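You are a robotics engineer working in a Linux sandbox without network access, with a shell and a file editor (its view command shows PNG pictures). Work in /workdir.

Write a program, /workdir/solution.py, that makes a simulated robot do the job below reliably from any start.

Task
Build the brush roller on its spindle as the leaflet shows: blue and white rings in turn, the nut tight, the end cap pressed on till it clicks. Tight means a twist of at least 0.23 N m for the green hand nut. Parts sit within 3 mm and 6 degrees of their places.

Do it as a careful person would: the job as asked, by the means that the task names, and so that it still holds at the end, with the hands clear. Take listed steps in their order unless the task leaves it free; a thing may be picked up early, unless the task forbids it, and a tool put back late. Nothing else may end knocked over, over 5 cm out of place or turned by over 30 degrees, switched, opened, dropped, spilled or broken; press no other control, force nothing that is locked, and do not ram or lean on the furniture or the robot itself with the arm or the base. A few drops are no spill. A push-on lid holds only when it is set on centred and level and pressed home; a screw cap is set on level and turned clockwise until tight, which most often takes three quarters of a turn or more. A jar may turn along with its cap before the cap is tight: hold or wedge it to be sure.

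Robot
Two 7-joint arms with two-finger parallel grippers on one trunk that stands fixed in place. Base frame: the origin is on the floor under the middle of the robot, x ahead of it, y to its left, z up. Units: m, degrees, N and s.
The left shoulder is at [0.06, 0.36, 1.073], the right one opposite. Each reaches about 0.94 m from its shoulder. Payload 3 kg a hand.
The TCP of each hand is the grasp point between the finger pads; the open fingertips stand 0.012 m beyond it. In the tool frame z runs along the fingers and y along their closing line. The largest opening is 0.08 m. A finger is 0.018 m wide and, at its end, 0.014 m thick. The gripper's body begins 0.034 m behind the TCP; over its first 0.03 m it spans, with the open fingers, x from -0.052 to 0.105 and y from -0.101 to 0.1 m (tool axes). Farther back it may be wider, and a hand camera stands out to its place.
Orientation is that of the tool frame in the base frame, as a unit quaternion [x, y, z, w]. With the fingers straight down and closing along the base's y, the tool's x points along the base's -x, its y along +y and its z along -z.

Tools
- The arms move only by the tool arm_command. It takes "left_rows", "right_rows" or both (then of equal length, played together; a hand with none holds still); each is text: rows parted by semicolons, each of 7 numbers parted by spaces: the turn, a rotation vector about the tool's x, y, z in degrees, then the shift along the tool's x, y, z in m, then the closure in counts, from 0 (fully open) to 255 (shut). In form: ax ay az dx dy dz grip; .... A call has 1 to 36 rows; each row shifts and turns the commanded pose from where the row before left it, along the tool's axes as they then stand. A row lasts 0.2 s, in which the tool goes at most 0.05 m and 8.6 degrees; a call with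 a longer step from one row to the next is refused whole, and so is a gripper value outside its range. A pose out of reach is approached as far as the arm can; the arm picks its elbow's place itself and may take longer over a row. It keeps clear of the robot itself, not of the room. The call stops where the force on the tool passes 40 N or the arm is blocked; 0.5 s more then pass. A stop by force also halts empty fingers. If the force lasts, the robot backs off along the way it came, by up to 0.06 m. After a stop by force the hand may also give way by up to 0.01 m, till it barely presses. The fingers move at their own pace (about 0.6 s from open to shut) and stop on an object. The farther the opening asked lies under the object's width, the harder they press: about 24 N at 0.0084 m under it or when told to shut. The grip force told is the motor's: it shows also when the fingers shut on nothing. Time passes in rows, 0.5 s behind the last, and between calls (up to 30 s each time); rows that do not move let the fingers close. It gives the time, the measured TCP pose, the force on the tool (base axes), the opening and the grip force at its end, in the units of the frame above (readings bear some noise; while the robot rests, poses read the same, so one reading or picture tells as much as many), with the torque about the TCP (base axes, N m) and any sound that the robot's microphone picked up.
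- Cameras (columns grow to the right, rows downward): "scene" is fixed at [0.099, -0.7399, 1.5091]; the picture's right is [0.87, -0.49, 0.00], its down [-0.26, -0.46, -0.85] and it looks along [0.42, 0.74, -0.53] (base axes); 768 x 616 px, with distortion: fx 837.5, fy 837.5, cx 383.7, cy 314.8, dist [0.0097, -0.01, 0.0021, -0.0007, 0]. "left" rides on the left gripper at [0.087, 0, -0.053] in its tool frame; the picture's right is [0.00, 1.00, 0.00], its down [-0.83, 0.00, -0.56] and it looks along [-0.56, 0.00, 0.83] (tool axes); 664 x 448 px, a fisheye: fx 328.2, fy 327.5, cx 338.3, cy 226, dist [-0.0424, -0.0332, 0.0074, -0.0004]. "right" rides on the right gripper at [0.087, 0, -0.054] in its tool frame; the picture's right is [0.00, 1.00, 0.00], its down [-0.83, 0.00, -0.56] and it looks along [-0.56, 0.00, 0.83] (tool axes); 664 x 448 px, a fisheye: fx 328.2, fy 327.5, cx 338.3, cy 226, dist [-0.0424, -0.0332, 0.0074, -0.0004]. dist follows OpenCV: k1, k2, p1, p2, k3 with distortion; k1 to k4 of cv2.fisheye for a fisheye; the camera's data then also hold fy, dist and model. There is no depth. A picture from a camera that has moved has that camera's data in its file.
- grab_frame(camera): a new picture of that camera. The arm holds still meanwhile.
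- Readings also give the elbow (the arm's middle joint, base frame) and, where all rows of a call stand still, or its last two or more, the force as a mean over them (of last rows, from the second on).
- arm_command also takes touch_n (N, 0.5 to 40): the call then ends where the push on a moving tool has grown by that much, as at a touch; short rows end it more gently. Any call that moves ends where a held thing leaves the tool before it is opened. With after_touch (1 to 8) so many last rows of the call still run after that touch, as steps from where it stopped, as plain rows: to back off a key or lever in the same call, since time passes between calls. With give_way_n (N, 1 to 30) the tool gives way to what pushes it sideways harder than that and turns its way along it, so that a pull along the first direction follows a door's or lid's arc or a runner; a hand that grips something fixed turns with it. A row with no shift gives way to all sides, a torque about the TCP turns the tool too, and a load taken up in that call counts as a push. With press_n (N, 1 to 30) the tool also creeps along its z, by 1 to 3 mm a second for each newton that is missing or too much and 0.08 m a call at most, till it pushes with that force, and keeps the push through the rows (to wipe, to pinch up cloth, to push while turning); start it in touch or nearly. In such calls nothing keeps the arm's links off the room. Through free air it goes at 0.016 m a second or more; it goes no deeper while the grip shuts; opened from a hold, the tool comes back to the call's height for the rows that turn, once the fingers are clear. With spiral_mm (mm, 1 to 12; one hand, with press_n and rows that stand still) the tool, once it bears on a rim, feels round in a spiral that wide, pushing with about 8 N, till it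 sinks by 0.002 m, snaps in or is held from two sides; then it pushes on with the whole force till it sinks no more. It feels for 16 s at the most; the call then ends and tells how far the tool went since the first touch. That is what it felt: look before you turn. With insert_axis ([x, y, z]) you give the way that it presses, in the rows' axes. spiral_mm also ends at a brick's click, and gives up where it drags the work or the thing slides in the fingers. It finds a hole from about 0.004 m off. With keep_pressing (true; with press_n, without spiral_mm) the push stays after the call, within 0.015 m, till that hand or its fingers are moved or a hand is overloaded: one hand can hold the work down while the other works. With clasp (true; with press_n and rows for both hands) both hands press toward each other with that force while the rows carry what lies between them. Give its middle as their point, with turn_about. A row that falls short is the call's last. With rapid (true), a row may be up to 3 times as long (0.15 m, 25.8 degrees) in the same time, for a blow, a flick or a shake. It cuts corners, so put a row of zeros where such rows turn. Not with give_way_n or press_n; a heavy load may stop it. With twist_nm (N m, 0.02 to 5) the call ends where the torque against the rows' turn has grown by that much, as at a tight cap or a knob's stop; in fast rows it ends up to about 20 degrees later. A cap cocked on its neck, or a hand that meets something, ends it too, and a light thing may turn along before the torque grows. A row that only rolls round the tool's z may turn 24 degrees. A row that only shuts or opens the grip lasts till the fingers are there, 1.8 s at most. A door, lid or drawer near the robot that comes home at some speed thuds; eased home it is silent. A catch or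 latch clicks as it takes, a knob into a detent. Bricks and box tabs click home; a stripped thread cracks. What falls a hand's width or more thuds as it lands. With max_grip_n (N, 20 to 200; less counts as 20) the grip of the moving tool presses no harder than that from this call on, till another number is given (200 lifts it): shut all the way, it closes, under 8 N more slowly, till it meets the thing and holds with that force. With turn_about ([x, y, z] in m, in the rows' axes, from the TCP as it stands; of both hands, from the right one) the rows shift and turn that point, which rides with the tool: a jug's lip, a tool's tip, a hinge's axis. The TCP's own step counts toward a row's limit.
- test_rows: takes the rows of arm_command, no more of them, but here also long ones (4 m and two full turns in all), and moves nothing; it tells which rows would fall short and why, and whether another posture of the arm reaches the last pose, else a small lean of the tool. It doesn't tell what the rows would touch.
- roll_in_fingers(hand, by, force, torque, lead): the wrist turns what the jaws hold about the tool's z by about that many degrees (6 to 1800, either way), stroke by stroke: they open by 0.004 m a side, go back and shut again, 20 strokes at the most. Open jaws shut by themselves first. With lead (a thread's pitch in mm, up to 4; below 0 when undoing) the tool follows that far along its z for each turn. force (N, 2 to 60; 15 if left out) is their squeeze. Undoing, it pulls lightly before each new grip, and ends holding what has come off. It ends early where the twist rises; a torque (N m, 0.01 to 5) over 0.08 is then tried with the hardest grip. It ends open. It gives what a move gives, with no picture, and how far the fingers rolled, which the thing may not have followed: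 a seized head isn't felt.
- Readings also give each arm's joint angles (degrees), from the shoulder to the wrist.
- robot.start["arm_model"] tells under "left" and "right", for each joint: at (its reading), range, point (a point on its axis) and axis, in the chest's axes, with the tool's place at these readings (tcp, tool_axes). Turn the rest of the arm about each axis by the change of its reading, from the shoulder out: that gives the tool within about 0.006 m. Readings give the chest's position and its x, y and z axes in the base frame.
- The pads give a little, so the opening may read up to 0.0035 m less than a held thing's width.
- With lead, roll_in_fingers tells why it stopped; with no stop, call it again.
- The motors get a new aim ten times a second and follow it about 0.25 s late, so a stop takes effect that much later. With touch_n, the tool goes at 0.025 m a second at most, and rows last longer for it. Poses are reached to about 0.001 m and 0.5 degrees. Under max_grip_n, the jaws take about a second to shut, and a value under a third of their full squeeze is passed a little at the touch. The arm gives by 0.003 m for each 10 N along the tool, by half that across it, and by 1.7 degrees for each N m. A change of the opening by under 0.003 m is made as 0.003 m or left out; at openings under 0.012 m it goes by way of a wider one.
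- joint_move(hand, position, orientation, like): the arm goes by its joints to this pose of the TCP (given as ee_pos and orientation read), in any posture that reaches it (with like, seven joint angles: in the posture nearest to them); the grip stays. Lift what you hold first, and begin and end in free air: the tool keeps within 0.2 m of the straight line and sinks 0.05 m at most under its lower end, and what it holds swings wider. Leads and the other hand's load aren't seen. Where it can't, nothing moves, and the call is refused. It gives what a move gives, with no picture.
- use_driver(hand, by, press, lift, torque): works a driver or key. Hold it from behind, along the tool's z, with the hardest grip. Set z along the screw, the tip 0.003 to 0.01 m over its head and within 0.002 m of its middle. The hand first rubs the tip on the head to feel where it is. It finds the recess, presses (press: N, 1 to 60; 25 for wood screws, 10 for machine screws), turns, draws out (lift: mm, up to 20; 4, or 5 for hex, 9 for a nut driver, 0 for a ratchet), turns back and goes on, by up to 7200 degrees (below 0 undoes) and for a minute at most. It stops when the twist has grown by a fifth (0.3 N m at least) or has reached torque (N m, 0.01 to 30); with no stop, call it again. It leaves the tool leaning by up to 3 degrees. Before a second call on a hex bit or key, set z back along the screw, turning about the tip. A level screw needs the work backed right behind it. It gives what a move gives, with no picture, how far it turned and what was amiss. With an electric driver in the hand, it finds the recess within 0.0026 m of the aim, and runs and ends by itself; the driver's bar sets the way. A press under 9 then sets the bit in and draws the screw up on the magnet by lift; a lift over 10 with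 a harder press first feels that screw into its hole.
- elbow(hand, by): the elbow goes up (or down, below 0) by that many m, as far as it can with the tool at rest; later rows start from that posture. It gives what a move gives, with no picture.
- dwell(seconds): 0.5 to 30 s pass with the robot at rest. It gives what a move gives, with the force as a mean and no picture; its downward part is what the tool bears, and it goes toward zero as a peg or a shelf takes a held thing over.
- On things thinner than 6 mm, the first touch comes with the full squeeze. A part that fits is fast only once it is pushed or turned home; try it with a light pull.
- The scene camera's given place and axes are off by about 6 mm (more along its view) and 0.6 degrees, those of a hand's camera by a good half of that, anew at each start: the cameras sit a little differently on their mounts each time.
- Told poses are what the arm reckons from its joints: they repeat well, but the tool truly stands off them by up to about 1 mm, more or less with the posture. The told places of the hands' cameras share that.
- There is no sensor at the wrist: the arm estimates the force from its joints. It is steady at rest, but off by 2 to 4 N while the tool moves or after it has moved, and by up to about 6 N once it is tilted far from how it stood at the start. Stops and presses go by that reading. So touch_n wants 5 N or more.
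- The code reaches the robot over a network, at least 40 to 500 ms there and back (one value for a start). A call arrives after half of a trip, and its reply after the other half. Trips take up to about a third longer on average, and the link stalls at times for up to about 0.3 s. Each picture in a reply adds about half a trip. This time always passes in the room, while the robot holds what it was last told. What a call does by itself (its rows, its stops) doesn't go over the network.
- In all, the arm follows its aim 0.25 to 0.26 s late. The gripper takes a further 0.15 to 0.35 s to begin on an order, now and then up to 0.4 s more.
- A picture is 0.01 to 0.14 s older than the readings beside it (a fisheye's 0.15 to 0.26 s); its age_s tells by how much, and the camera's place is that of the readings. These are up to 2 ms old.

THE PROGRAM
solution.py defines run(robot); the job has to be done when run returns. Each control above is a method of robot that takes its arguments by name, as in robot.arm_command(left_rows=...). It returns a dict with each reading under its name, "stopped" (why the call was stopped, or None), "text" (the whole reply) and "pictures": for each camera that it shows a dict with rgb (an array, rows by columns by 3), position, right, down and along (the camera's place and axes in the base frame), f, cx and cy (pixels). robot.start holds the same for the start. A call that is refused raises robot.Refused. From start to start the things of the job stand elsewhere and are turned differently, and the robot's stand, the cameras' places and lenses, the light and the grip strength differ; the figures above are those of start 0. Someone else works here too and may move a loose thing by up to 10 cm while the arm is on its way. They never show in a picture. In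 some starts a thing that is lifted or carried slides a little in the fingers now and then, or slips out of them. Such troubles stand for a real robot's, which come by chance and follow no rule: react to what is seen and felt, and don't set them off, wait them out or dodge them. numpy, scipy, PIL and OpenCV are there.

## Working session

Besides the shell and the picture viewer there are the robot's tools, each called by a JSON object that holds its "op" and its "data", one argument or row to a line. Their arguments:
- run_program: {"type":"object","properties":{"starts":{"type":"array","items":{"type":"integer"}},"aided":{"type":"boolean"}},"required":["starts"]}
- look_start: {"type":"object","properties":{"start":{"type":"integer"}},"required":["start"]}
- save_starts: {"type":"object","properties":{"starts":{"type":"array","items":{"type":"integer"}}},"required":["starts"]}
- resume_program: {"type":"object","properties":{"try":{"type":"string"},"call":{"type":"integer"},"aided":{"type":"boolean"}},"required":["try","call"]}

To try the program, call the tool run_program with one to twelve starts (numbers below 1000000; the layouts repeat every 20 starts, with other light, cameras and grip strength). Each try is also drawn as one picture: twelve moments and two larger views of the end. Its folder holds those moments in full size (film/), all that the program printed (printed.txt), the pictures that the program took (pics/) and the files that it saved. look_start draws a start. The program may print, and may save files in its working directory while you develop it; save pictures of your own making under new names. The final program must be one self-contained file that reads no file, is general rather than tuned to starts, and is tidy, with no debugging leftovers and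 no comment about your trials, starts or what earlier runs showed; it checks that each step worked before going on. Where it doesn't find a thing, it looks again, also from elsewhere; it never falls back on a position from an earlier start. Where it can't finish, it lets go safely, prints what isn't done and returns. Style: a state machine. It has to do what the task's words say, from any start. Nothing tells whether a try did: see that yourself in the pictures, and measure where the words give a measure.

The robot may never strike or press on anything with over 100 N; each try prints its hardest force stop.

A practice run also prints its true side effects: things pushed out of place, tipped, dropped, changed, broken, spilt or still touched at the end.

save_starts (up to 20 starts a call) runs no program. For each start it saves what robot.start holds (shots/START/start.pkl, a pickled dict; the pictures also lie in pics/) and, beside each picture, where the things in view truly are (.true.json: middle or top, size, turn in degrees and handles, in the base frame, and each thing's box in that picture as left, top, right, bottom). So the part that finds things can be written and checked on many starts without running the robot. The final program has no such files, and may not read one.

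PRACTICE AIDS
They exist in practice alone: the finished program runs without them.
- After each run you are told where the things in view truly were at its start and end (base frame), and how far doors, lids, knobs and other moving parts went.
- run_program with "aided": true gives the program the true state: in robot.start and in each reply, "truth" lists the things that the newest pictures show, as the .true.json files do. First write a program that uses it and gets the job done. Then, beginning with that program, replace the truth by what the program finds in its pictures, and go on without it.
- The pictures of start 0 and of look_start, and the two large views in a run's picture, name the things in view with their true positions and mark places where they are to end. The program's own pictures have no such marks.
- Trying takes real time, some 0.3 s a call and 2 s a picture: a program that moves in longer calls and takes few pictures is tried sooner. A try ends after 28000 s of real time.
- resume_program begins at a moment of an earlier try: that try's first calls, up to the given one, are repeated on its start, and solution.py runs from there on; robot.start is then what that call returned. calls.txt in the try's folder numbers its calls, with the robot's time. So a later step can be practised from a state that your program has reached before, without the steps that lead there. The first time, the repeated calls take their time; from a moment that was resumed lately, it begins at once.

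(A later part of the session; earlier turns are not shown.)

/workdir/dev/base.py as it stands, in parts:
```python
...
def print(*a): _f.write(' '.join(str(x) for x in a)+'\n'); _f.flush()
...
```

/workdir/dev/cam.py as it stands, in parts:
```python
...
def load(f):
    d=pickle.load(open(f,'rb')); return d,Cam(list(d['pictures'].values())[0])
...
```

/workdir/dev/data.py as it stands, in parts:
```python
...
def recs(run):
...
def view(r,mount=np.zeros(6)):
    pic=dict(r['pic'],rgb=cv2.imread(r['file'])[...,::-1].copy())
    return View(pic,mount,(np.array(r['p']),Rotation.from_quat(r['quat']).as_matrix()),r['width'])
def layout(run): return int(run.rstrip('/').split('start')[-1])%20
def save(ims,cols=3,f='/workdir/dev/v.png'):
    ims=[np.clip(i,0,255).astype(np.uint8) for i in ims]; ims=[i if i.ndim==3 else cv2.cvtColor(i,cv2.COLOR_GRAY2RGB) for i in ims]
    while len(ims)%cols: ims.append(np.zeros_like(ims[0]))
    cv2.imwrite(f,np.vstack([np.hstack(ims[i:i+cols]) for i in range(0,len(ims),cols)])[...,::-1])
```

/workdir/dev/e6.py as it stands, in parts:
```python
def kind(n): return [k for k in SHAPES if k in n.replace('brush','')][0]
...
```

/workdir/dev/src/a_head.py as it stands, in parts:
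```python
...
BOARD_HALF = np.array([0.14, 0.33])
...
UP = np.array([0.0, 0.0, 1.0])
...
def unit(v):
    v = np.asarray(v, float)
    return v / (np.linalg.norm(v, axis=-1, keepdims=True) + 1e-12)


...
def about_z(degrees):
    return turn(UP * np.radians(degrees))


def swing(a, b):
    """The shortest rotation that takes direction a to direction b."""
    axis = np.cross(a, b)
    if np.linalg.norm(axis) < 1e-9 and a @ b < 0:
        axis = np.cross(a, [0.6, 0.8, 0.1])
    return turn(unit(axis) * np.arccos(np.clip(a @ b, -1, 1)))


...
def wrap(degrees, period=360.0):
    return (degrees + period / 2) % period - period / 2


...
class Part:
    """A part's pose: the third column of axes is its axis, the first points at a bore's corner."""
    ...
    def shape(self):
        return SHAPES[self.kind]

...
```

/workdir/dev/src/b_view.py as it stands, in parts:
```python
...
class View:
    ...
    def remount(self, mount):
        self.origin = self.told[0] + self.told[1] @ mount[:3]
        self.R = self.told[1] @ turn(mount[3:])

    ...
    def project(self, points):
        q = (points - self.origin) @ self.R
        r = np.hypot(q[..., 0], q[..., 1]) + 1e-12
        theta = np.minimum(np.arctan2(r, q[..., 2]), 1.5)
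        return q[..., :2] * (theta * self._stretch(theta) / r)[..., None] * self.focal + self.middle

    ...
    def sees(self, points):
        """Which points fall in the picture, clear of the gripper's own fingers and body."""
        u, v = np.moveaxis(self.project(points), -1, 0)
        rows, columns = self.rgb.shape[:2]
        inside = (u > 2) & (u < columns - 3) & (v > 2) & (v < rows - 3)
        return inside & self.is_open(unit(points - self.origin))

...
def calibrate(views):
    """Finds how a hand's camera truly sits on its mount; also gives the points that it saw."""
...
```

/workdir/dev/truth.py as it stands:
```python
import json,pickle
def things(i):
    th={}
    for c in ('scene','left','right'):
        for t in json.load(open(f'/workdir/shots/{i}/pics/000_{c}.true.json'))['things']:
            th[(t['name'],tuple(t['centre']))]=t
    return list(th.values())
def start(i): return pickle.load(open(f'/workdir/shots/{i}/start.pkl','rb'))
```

View /workdir/dev/v.png

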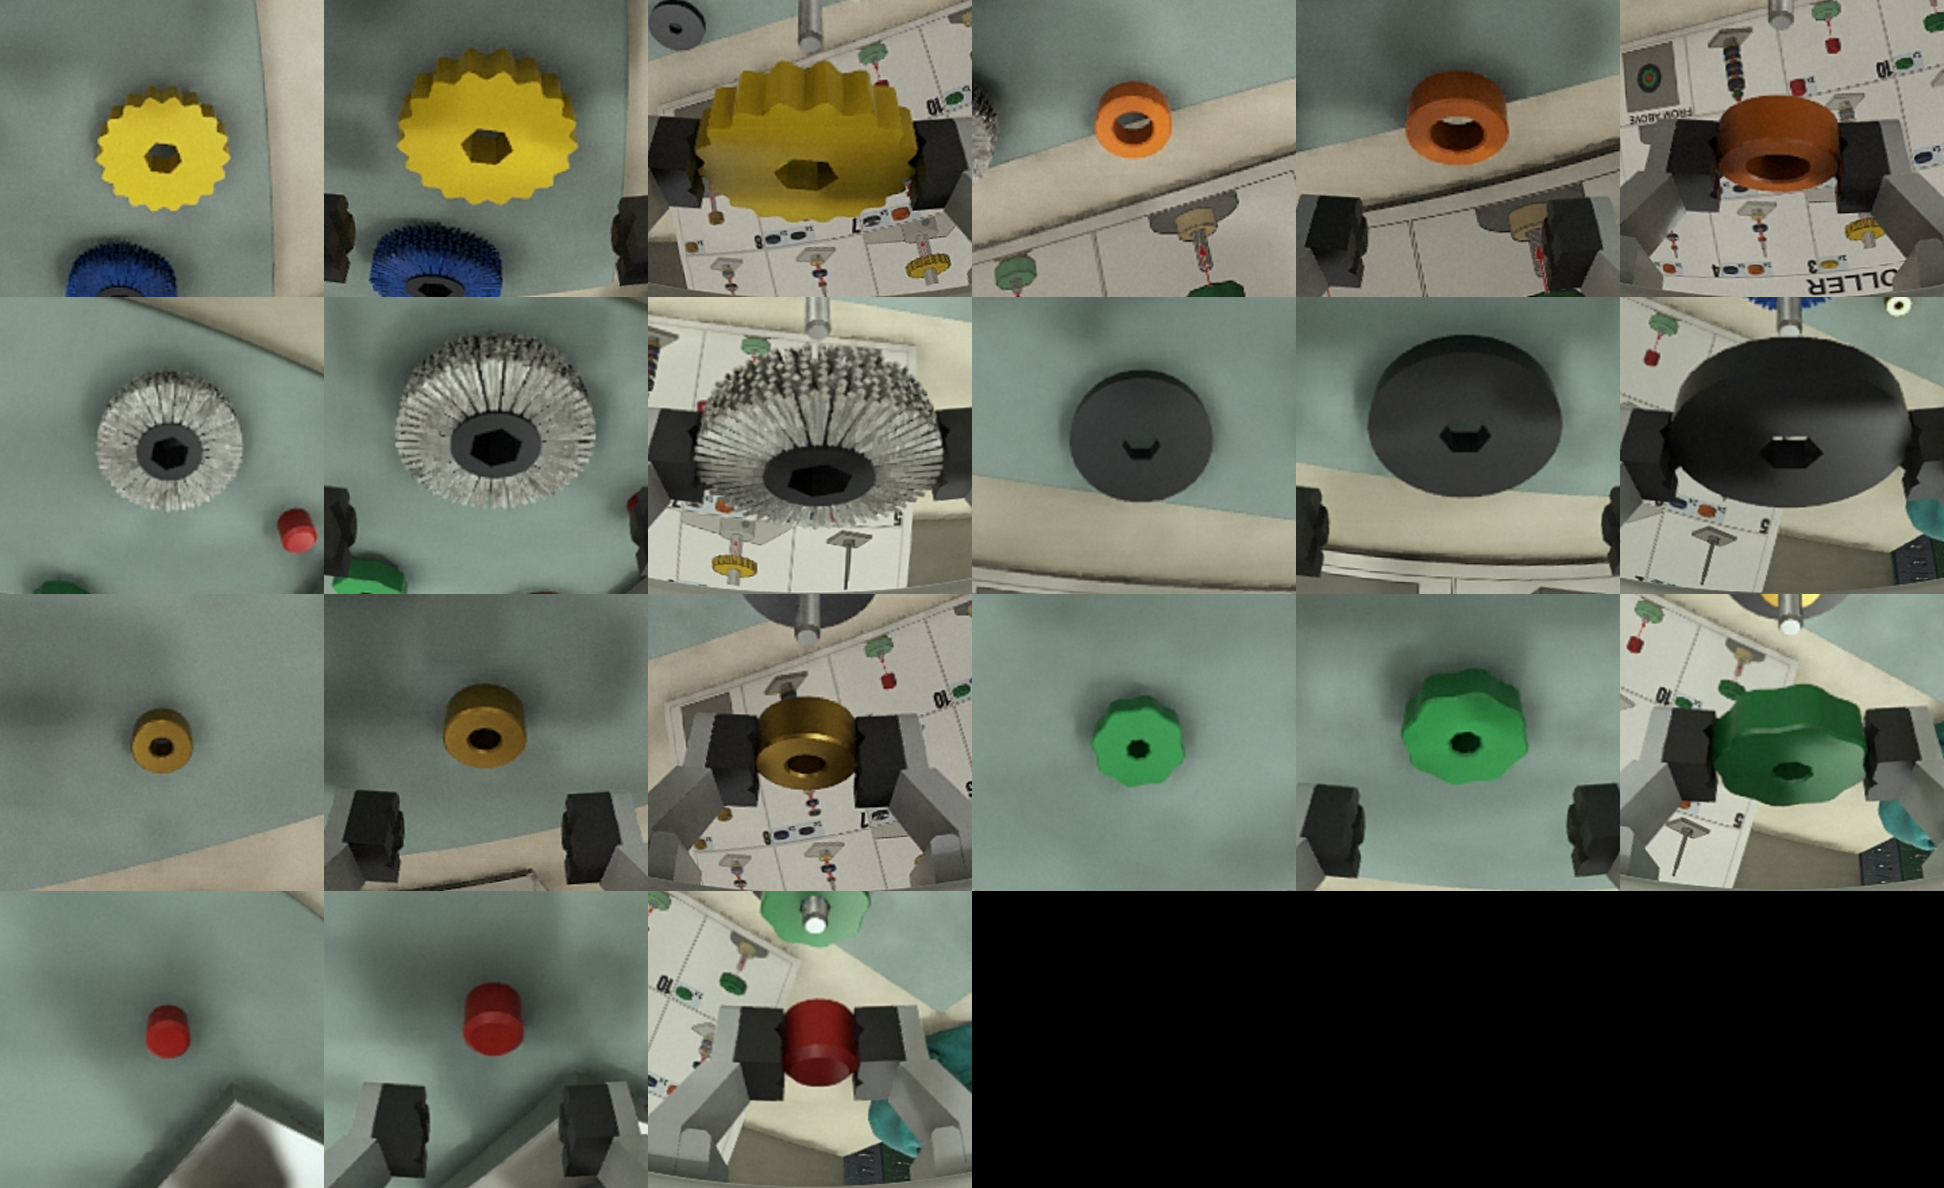

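```bash
cd /workdir/dev
cat >> data.py <<'EOF'
def surveys(run):
    """calibrated survey views, cached mounts"""
    R=[r for r in recs(run) if r['tag']=='survey']; f=f'{run}/mount.pk'
    V={h:[view(r) for r in R if r['hand']==h] for h in('left','right')}
    if os.path.exists(f): M=pickle.load(open(f,'rb'))
    else: M={h:calibrate(V[h]) for h in V}; pickle.dump(M,open(f,'wb'))
    for h in V:
        for v in V[h]: v.remount(M[h][0])
    return V,M
def runs(pattern='*'): return [r for r in sorted(glob.glob('/workdir/runs/'+pattern)) if os.path.exists(r+'/views.pk') and os.path.getsize(r+'/views.pk')>0]
def parts_of(T): return [t for t in T if 'tilt' in t and not any(w in t['name'] for w in('stand','board','leaflet','towel','bucket','shirt'))]
def true_part(t,foot):
    c=np.array(t['centre']); ax=about_z(t['yaw']+30)
    if t['tilt'] and c[2]<0.8:
        d=c-foot; o=np.abs(d[:2])-BOARD_HALF; i=np.argmax(o); e=np.zeros(3); e[i]=np.sign(d[i]); a=np.radians(t['tilt'])
        ax=swing(UP,UP*np.cos(a)+e*np.sin(a))@ax
    return Part(kind(t['name']),c,ax)
def true_foot(run):
    for r in recs(run):
        for t in r['truth'] or []:
            if 'stand' in t['name']: return np.array([*t['centre'][:2],0.75])
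    for t in things(layout(run)):
        if 'stand' in t['name']: return np.array([*t['centre'][:2],0.75])
EOF
cat > t2.py <<'EOF'
from data import *
ims=[]
for run in runs('00[678]*'):
    V,M=surveys(run); print(run,len(V['left']),len(V['right']),M['left'][0],M['right'][0])
    ims.append(cv2.resize(V['right'][0].rgb,None,fx=.75,fy=.75,interpolation=cv2.INTER_AREA));ims.append(cv2.resize(V['left'][-1].rgb,None,fx=.75,fy=.75,interpolation=cv2.INTER_AREA))
save(ims,4)
EOF
python t2.py
```

```text
/workdir/runs/006_start20 6 6 [ 0.0014 -0.0017 -0.0033 -0.0021 -0.0038  0.0026] [ 0.0027 -0.0005  0.0064 -0.007  -0.0027 -0.0011]
/workdir/runs/006_start26 6 6 [ 0.0019  0.0006 -0.0085 -0.0047  0.0021  0.0004] [ 0.0001  0.0018 -0.0058 -0.0013  0.0046  0.0069]
/workdir/runs/006_start31 6 6 [-0.0048 -0.0021  0.0032  0.003   0.0068 -0.0017] [-0.0041 -0.0007  0.0029  0.0026  0.0033  0.0015]
/workdir/runs/006_start37 6 6 [ 0.0017  0.0026  0.0007  0.0023 -0.0043 -0.0055] [-0.0008 -0.0027  0.0055 -0.0018 -0.0059 -0.0043]
/workdir/runs/007_start1 6 6 [-0.0004 -0.0029 -0.0016  0.0013  0.0072  0.004 ] [-0.0033  0.0003  0.0086 -0.006  -0.0011 -0.0046]
/workdir/runs/007_start11 6 6 [-0.0035  0.0022  0.0072 -0.0023  0.0035  0.0088] [-0.0003  0.0015  0.0013 -0.001   0.005  -0.004 ]
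/workdir/runs/007_start12 6 6 [ 0.001  -0.0026  0.0032  0.002  -0.0015 -0.0015] [-0.0019  0.0019 -0.0014  0.0016 -0.0016 -0.0028]
/workdir/runs/008_start43 6 6 [-0.0005  0.0032 -0.004  -0.0046 -0.0015 -0.0041] [ 0.0003  0.0001 -0.0043 -0.0061 -0.0013 -0.0012]
/workdir/runs/008_start46 6 6 [ 0.001   0.0012 -0.0005  0.0009 -0.0035 -0.003 ] [-0.0013  0.0019  0.0001 -0.0067 -0.0004  0.0006]
/workdir/runs/008_start57 6 6 [-0.0003  0.0011  0.0006 -0.0011  0.0034  0.0048] [ 0.0006  0.002  -0.0002 -0.0088  0.0001 -0.0045]
```

View /workdir/dev/v.png

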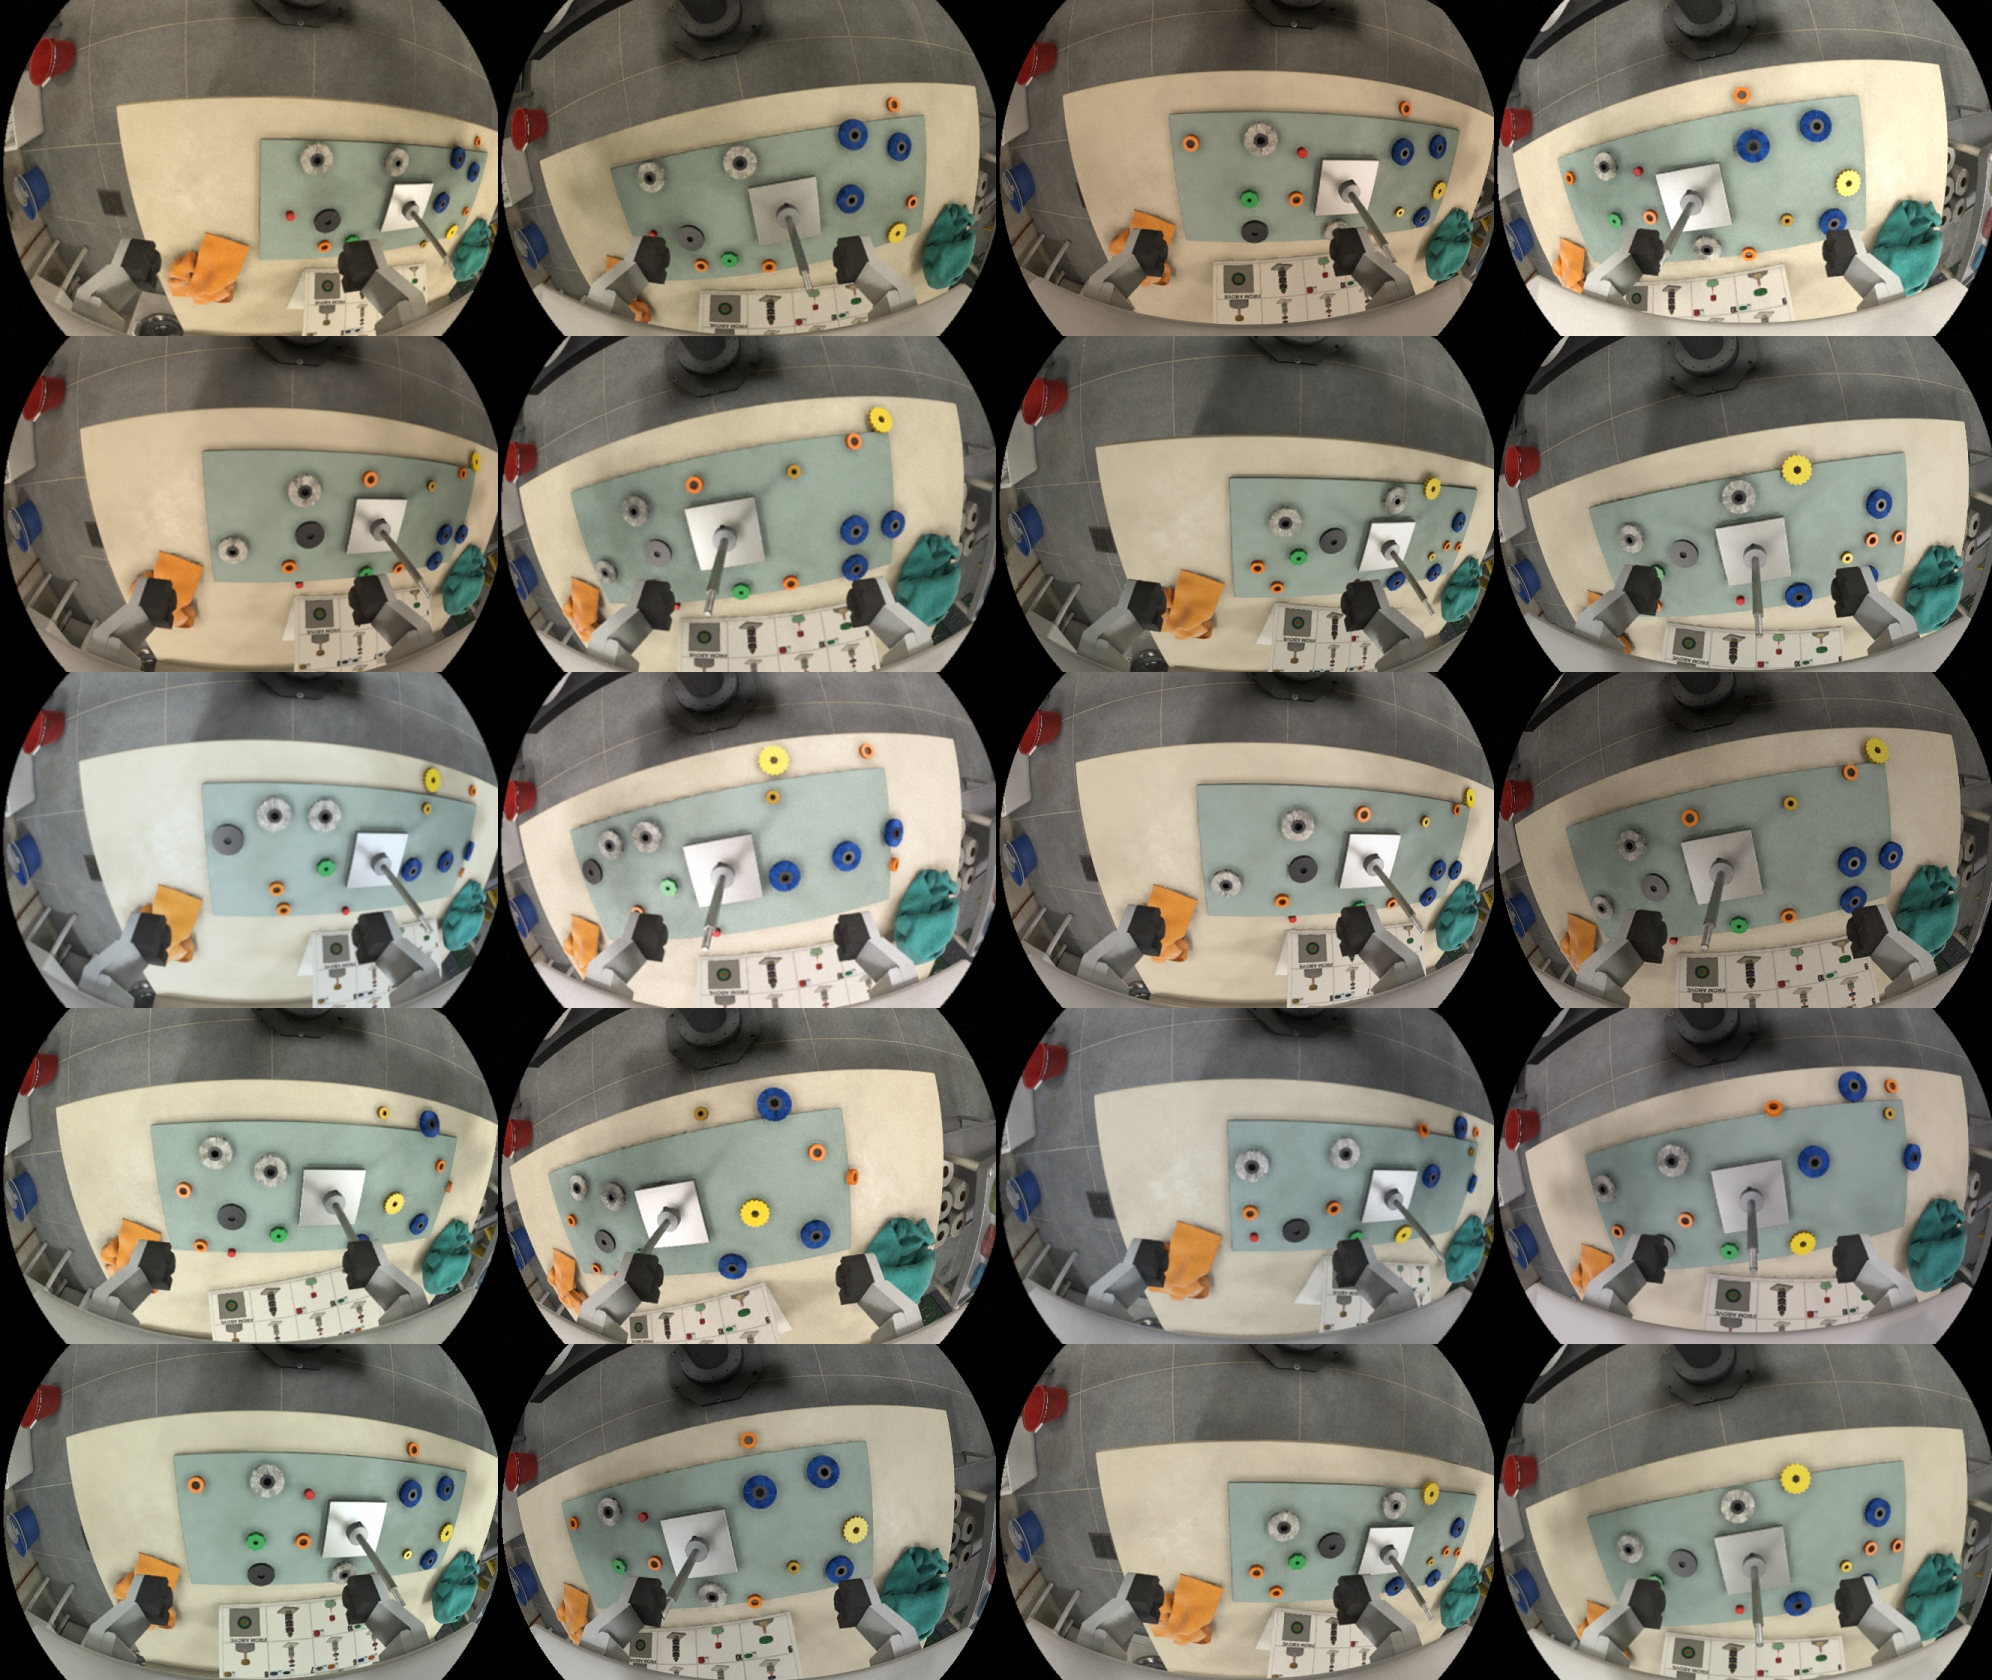

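```bash
cd /workdir/dev; cat > t3.py <<'EOF'
from data import *
import warnings; warnings.simplefilter('ignore')
import matplotlib; matplotlib.use('Agg'); import matplotlib.pyplot as plt
EOF
python t3.py 2>&1 | tail -1
cat > t3.py <<'EOF'
from data import *
import warnings; warnings.simplefilter('ignore')
ims=[]; stats={}
for run in runs('00[678]*'):
    V,M=surveys(run); foot=true_foot(run)
    g=np.mgrid[0.36:0.98:0.002,-0.56:0.62:0.002]; P=np.dstack([g[0],g[1],np.full(g[0].shape,0.761)])
    L=[]
    onb=(np.abs(P[...,0]-foot[0])<0.13)&(np.abs(P[...,1]-foot[1])<0.32)
    out=[]
    for h in V:
        for v in V[h]:
            uv=v.project(P).astype(np.float32); im=cv2.remap(v.rgb,uv[...,0],uv[...,1],cv2.INTER_LINEAR).astype(np.float32); ok=v.sees(P); im[~ok]=np.nan
            b=np.nanmedian(im[onb],0); out.append(b.round()); im*=np.array([135,160,145])/b; L.append(im)
            for t in parts_of(things(layout(run))):
                p=true_part(t,foot); s=p.shape
                a=np.linspace(0,6.28,24); rr=(max(s.bore,0.012 if p.kind in('blue','white') else 0)+s.radius)/2
                Q=p.centre+(np.c_[rr*np.cos(a),rr*np.sin(a),np.full(24,s.height/2)])@p.axes.T
                if v.sees(Q).all():
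                    q=v.project(Q).round().astype(int); stats.setdefault(p.kind,[]).append(np.median(v.rgb[q[:,1],q[:,0]],0)*np.array([135,160,145])/b)
            Q=P[(np.abs(P[...,0]-foot[0]+0.17)<0.02)&(np.abs(P[...,1]-foot[1])<0.32)][::20]; Q=Q[v.sees(Q)]
            if len(Q): q=v.project(Q).round().astype(int); stats.setdefault('table',[]).append(np.median(v.rgb[q[:,1],q[:,0]],0)*np.array([135,160,145])/b)
    print(run[-11:],out[0],out[2],out[5],out[6],out[8],out[11])
    ims.append(np.nan_to_num(np.nanmedian(L,0)))
save(ims[:9],3)
for k,s in stats.items():
    s=np.array(s); hsv=cv2.cvtColor((s/255).astype(np.float32)[None],cv2.COLOR_RGB2HSV)[0]
    if k=='cap': hsv[:,0]=wrap(hsv[:,0])
    print(k,len(s),np.median(s,0).round(),'H',np.percentile(hsv[:,0],[0,5,50,95,100]).round(),'S',np.percentile(hsv[:,1],[0,5,50,95,100]).round(2),'V',np.percentile(hsv[:,2],[0,5,50,95,100]).round(2))
EOF
python t3.py
```

```text
ModuleNotFoundError: No module named 'matplotlib'
006_start20 [131. 136. 115.] [135. 141. 119.] [132. 138. 117.] [146. 151. 126.] [136. 142. 119.] [140. 146. 122.]
006_start26 [150. 161. 145.] [149. 160. 144.] [167. 178. 160.] [135. 136. 117.] [156. 158. 136.] [139. 141. 121.]
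006_start31 [123. 132. 119.] [128. 137. 124.] [142. 152. 137.] [131. 134. 115.] [154. 159. 138.] [150. 153. 132.]
006_start37 [158. 168. 155.] [159. 170. 157.] [152. 163. 150.] [142. 151. 136.] [168. 179. 162.] [158. 168. 152.]
/007_start1 [180. 189. 179.] [192. 202. 192.] [180. 189. 180.] [157. 175. 172.] [170. 190. 186.] [158. 176. 172.]
007_start11 [120. 125. 114.] [126. 131. 120.] [115. 119. 109.] [148. 156. 145.] [156. 164. 153.] [149. 157. 146.]
007_start12 [149. 160. 147.] [135. 144. 132.] [154. 163. 151.] [159. 176. 161.] [176. 195. 180.] [157. 173. 159.]
008_start43 [135. 145. 140.] [138. 149. 144.] [134. 144. 139.] [130. 145. 141.] [141. 157. 153.] [119. 134. 130.]
008_start46 [113. 124. 115.] [117. 128. 118.] [126. 137. 126.] [147. 167. 152.] [140. 159. 146.] [137. 155. 142.]
008_start57 [153. 167. 153.] [138. 150. 138.] [144. 157. 145.] [142. 153. 140.] [152. 164. 152.] [156. 168. 156.]
cog 77 [218. 217.  74.] H [54. 56. 59. 68. 75.] S [0.33 0.49 0.66 0.77 0.79] V [0.45 0.74 0.87 0.95 0.97]
blue 245 [ 33.  68. 125.] H [198. 215. 218. 219. 222.] S [0.15 0.62 0.74 0.79 0.81] V [0.33 0.4  0.49 0.55 0.6 ]
spacer 328 [207. 146.  79.] H [ 25.  28.  32.  40. 122.] S [0.13 0.39 0.6  0.73 0.79] V [0.37 0.65 0.81 0.9  0.95]
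white 156 [157. 168. 154.] H [ 84.  97. 107. 117. 125.] S [0.06 0.07 0.08 0.1  0.12] V [0.47 0.53 0.66 0.74 0.81]
disc 99 [72. 78. 74.] H [ 76. 126. 147. 165. 179.] S [0.04 0.06 0.08 0.1  0.16] V [0.22 0.25 0.3  0.45 0.53]
bush 81 [175. 155.  74.] H [44. 45. 49. 64. 80.] S [0.17 0.37 0.58 0.65 0.67] V [0.35 0.49 0.68 0.95 1.01]
cap 93 [185.  82.  74.] H [ 2.  3.  4.  9. 65.] S [0.17 0.37 0.58 0.7  0.73] V [0.32 0.57 0.73 0.8  0.84]
table 86 [180. 187. 158.] H [51. 65. 73. 80. 87.] S [0.13 0.14 0.15 0.17 0.21] V [0.58 0.66 0.73 0.79 0.83]
nut 92 [ 75. 167.  97.] H [ 88. 133. 135. 137. 141.] S [0.12 0.33 0.55 0.62 0.62] V [0.18 0.54 0.66 0.74 0.77]
```

View /workdir/dev/v.png

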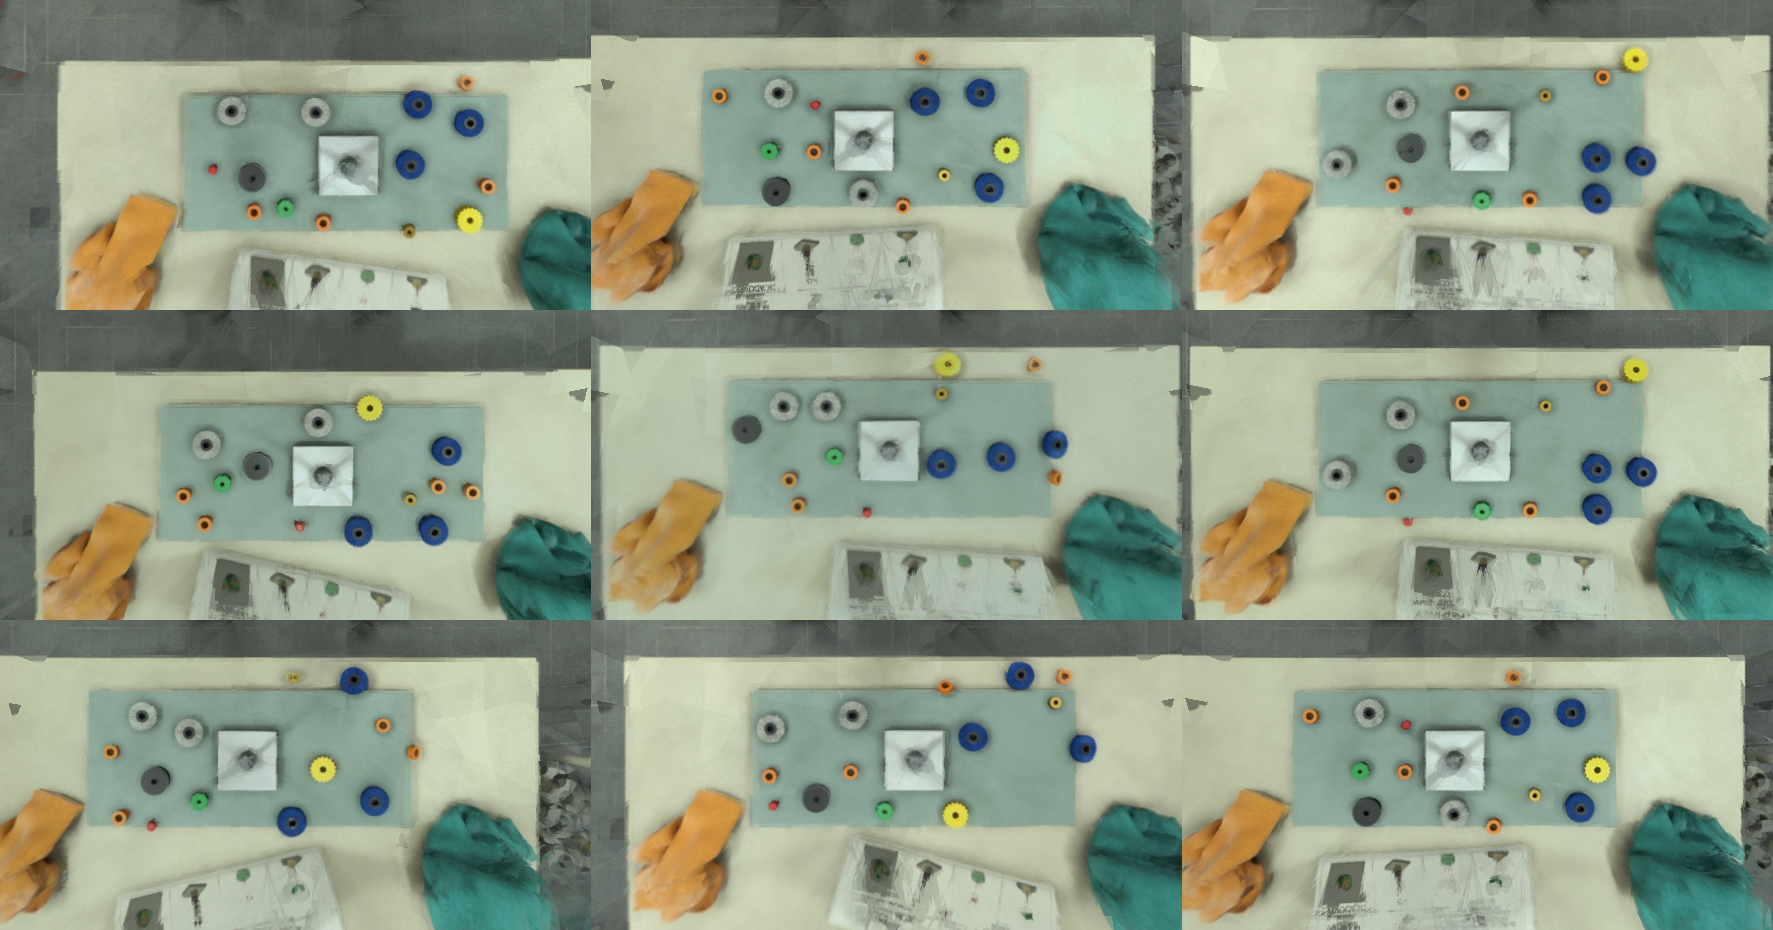

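```bash
cd /workdir/dev; cat > t4.py <<'EOF'
from data import *
run='/workdir/runs/008_start46'; V,M=surveys(run); foot=true_foot(run); R=recs(run); ims=[]
for k in ('0 cog','8 spacer','3 white','1 blue','10 disc','11 bush','12 nut','13 cap'):
    r=[r for r in R if r['tag']==f'{k} near'][0]; v=view(r,M[r['hand']][0])
    t=min(parts_of(r['truth']),key=lambda t:np.linalg.norm(np.array(t['centre'])-r['p'])); p=true_part(t,foot)
    s=p.shape.radius*1.35
    g=np.mgrid[-s:s:440j,-s:s:440j]; P=p.centre+np.dstack([g[1],-g[0],np.full(g[0].shape,p.shape.height/2)])@p.axes.T
    uv=v.project(P).astype(np.float32); im=cv2.remap(v.rgb,uv[...,0],uv[...,1],cv2.INTER_CUBIC); im=(255*(im/255.)**0.7).astype(np.uint8)
    for rr in (p.shape.radius,p.shape.bore): cv2.circle(im,(220,220),int(rr/s*220),(255,0,255),1)
    ims.append(im)
for k in ('0 cog','8 spacer','11 bush','13 cap'):
    r=[r for r in R if r['tag']==f'{k} stud'][0]; v=view(r,M[r['hand']][0])
    d=unit((v.origin-foot)*[1,1,0]); e=np.cross(UP,d)
    g=np.mgrid[0.235:0.165:440j,-0.035:0.035:440j]; P=foot+g[0][...,None]*UP+g[1][...,None]*e
    uv=v.project(P).astype(np.float32); ims.append(cv2.remap(v.rgb,uv[...,0],uv[...,1],cv2.INTER_CUBIC))
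save(ims,4)
EOF
python t4.py
```

```text
(no output)
```

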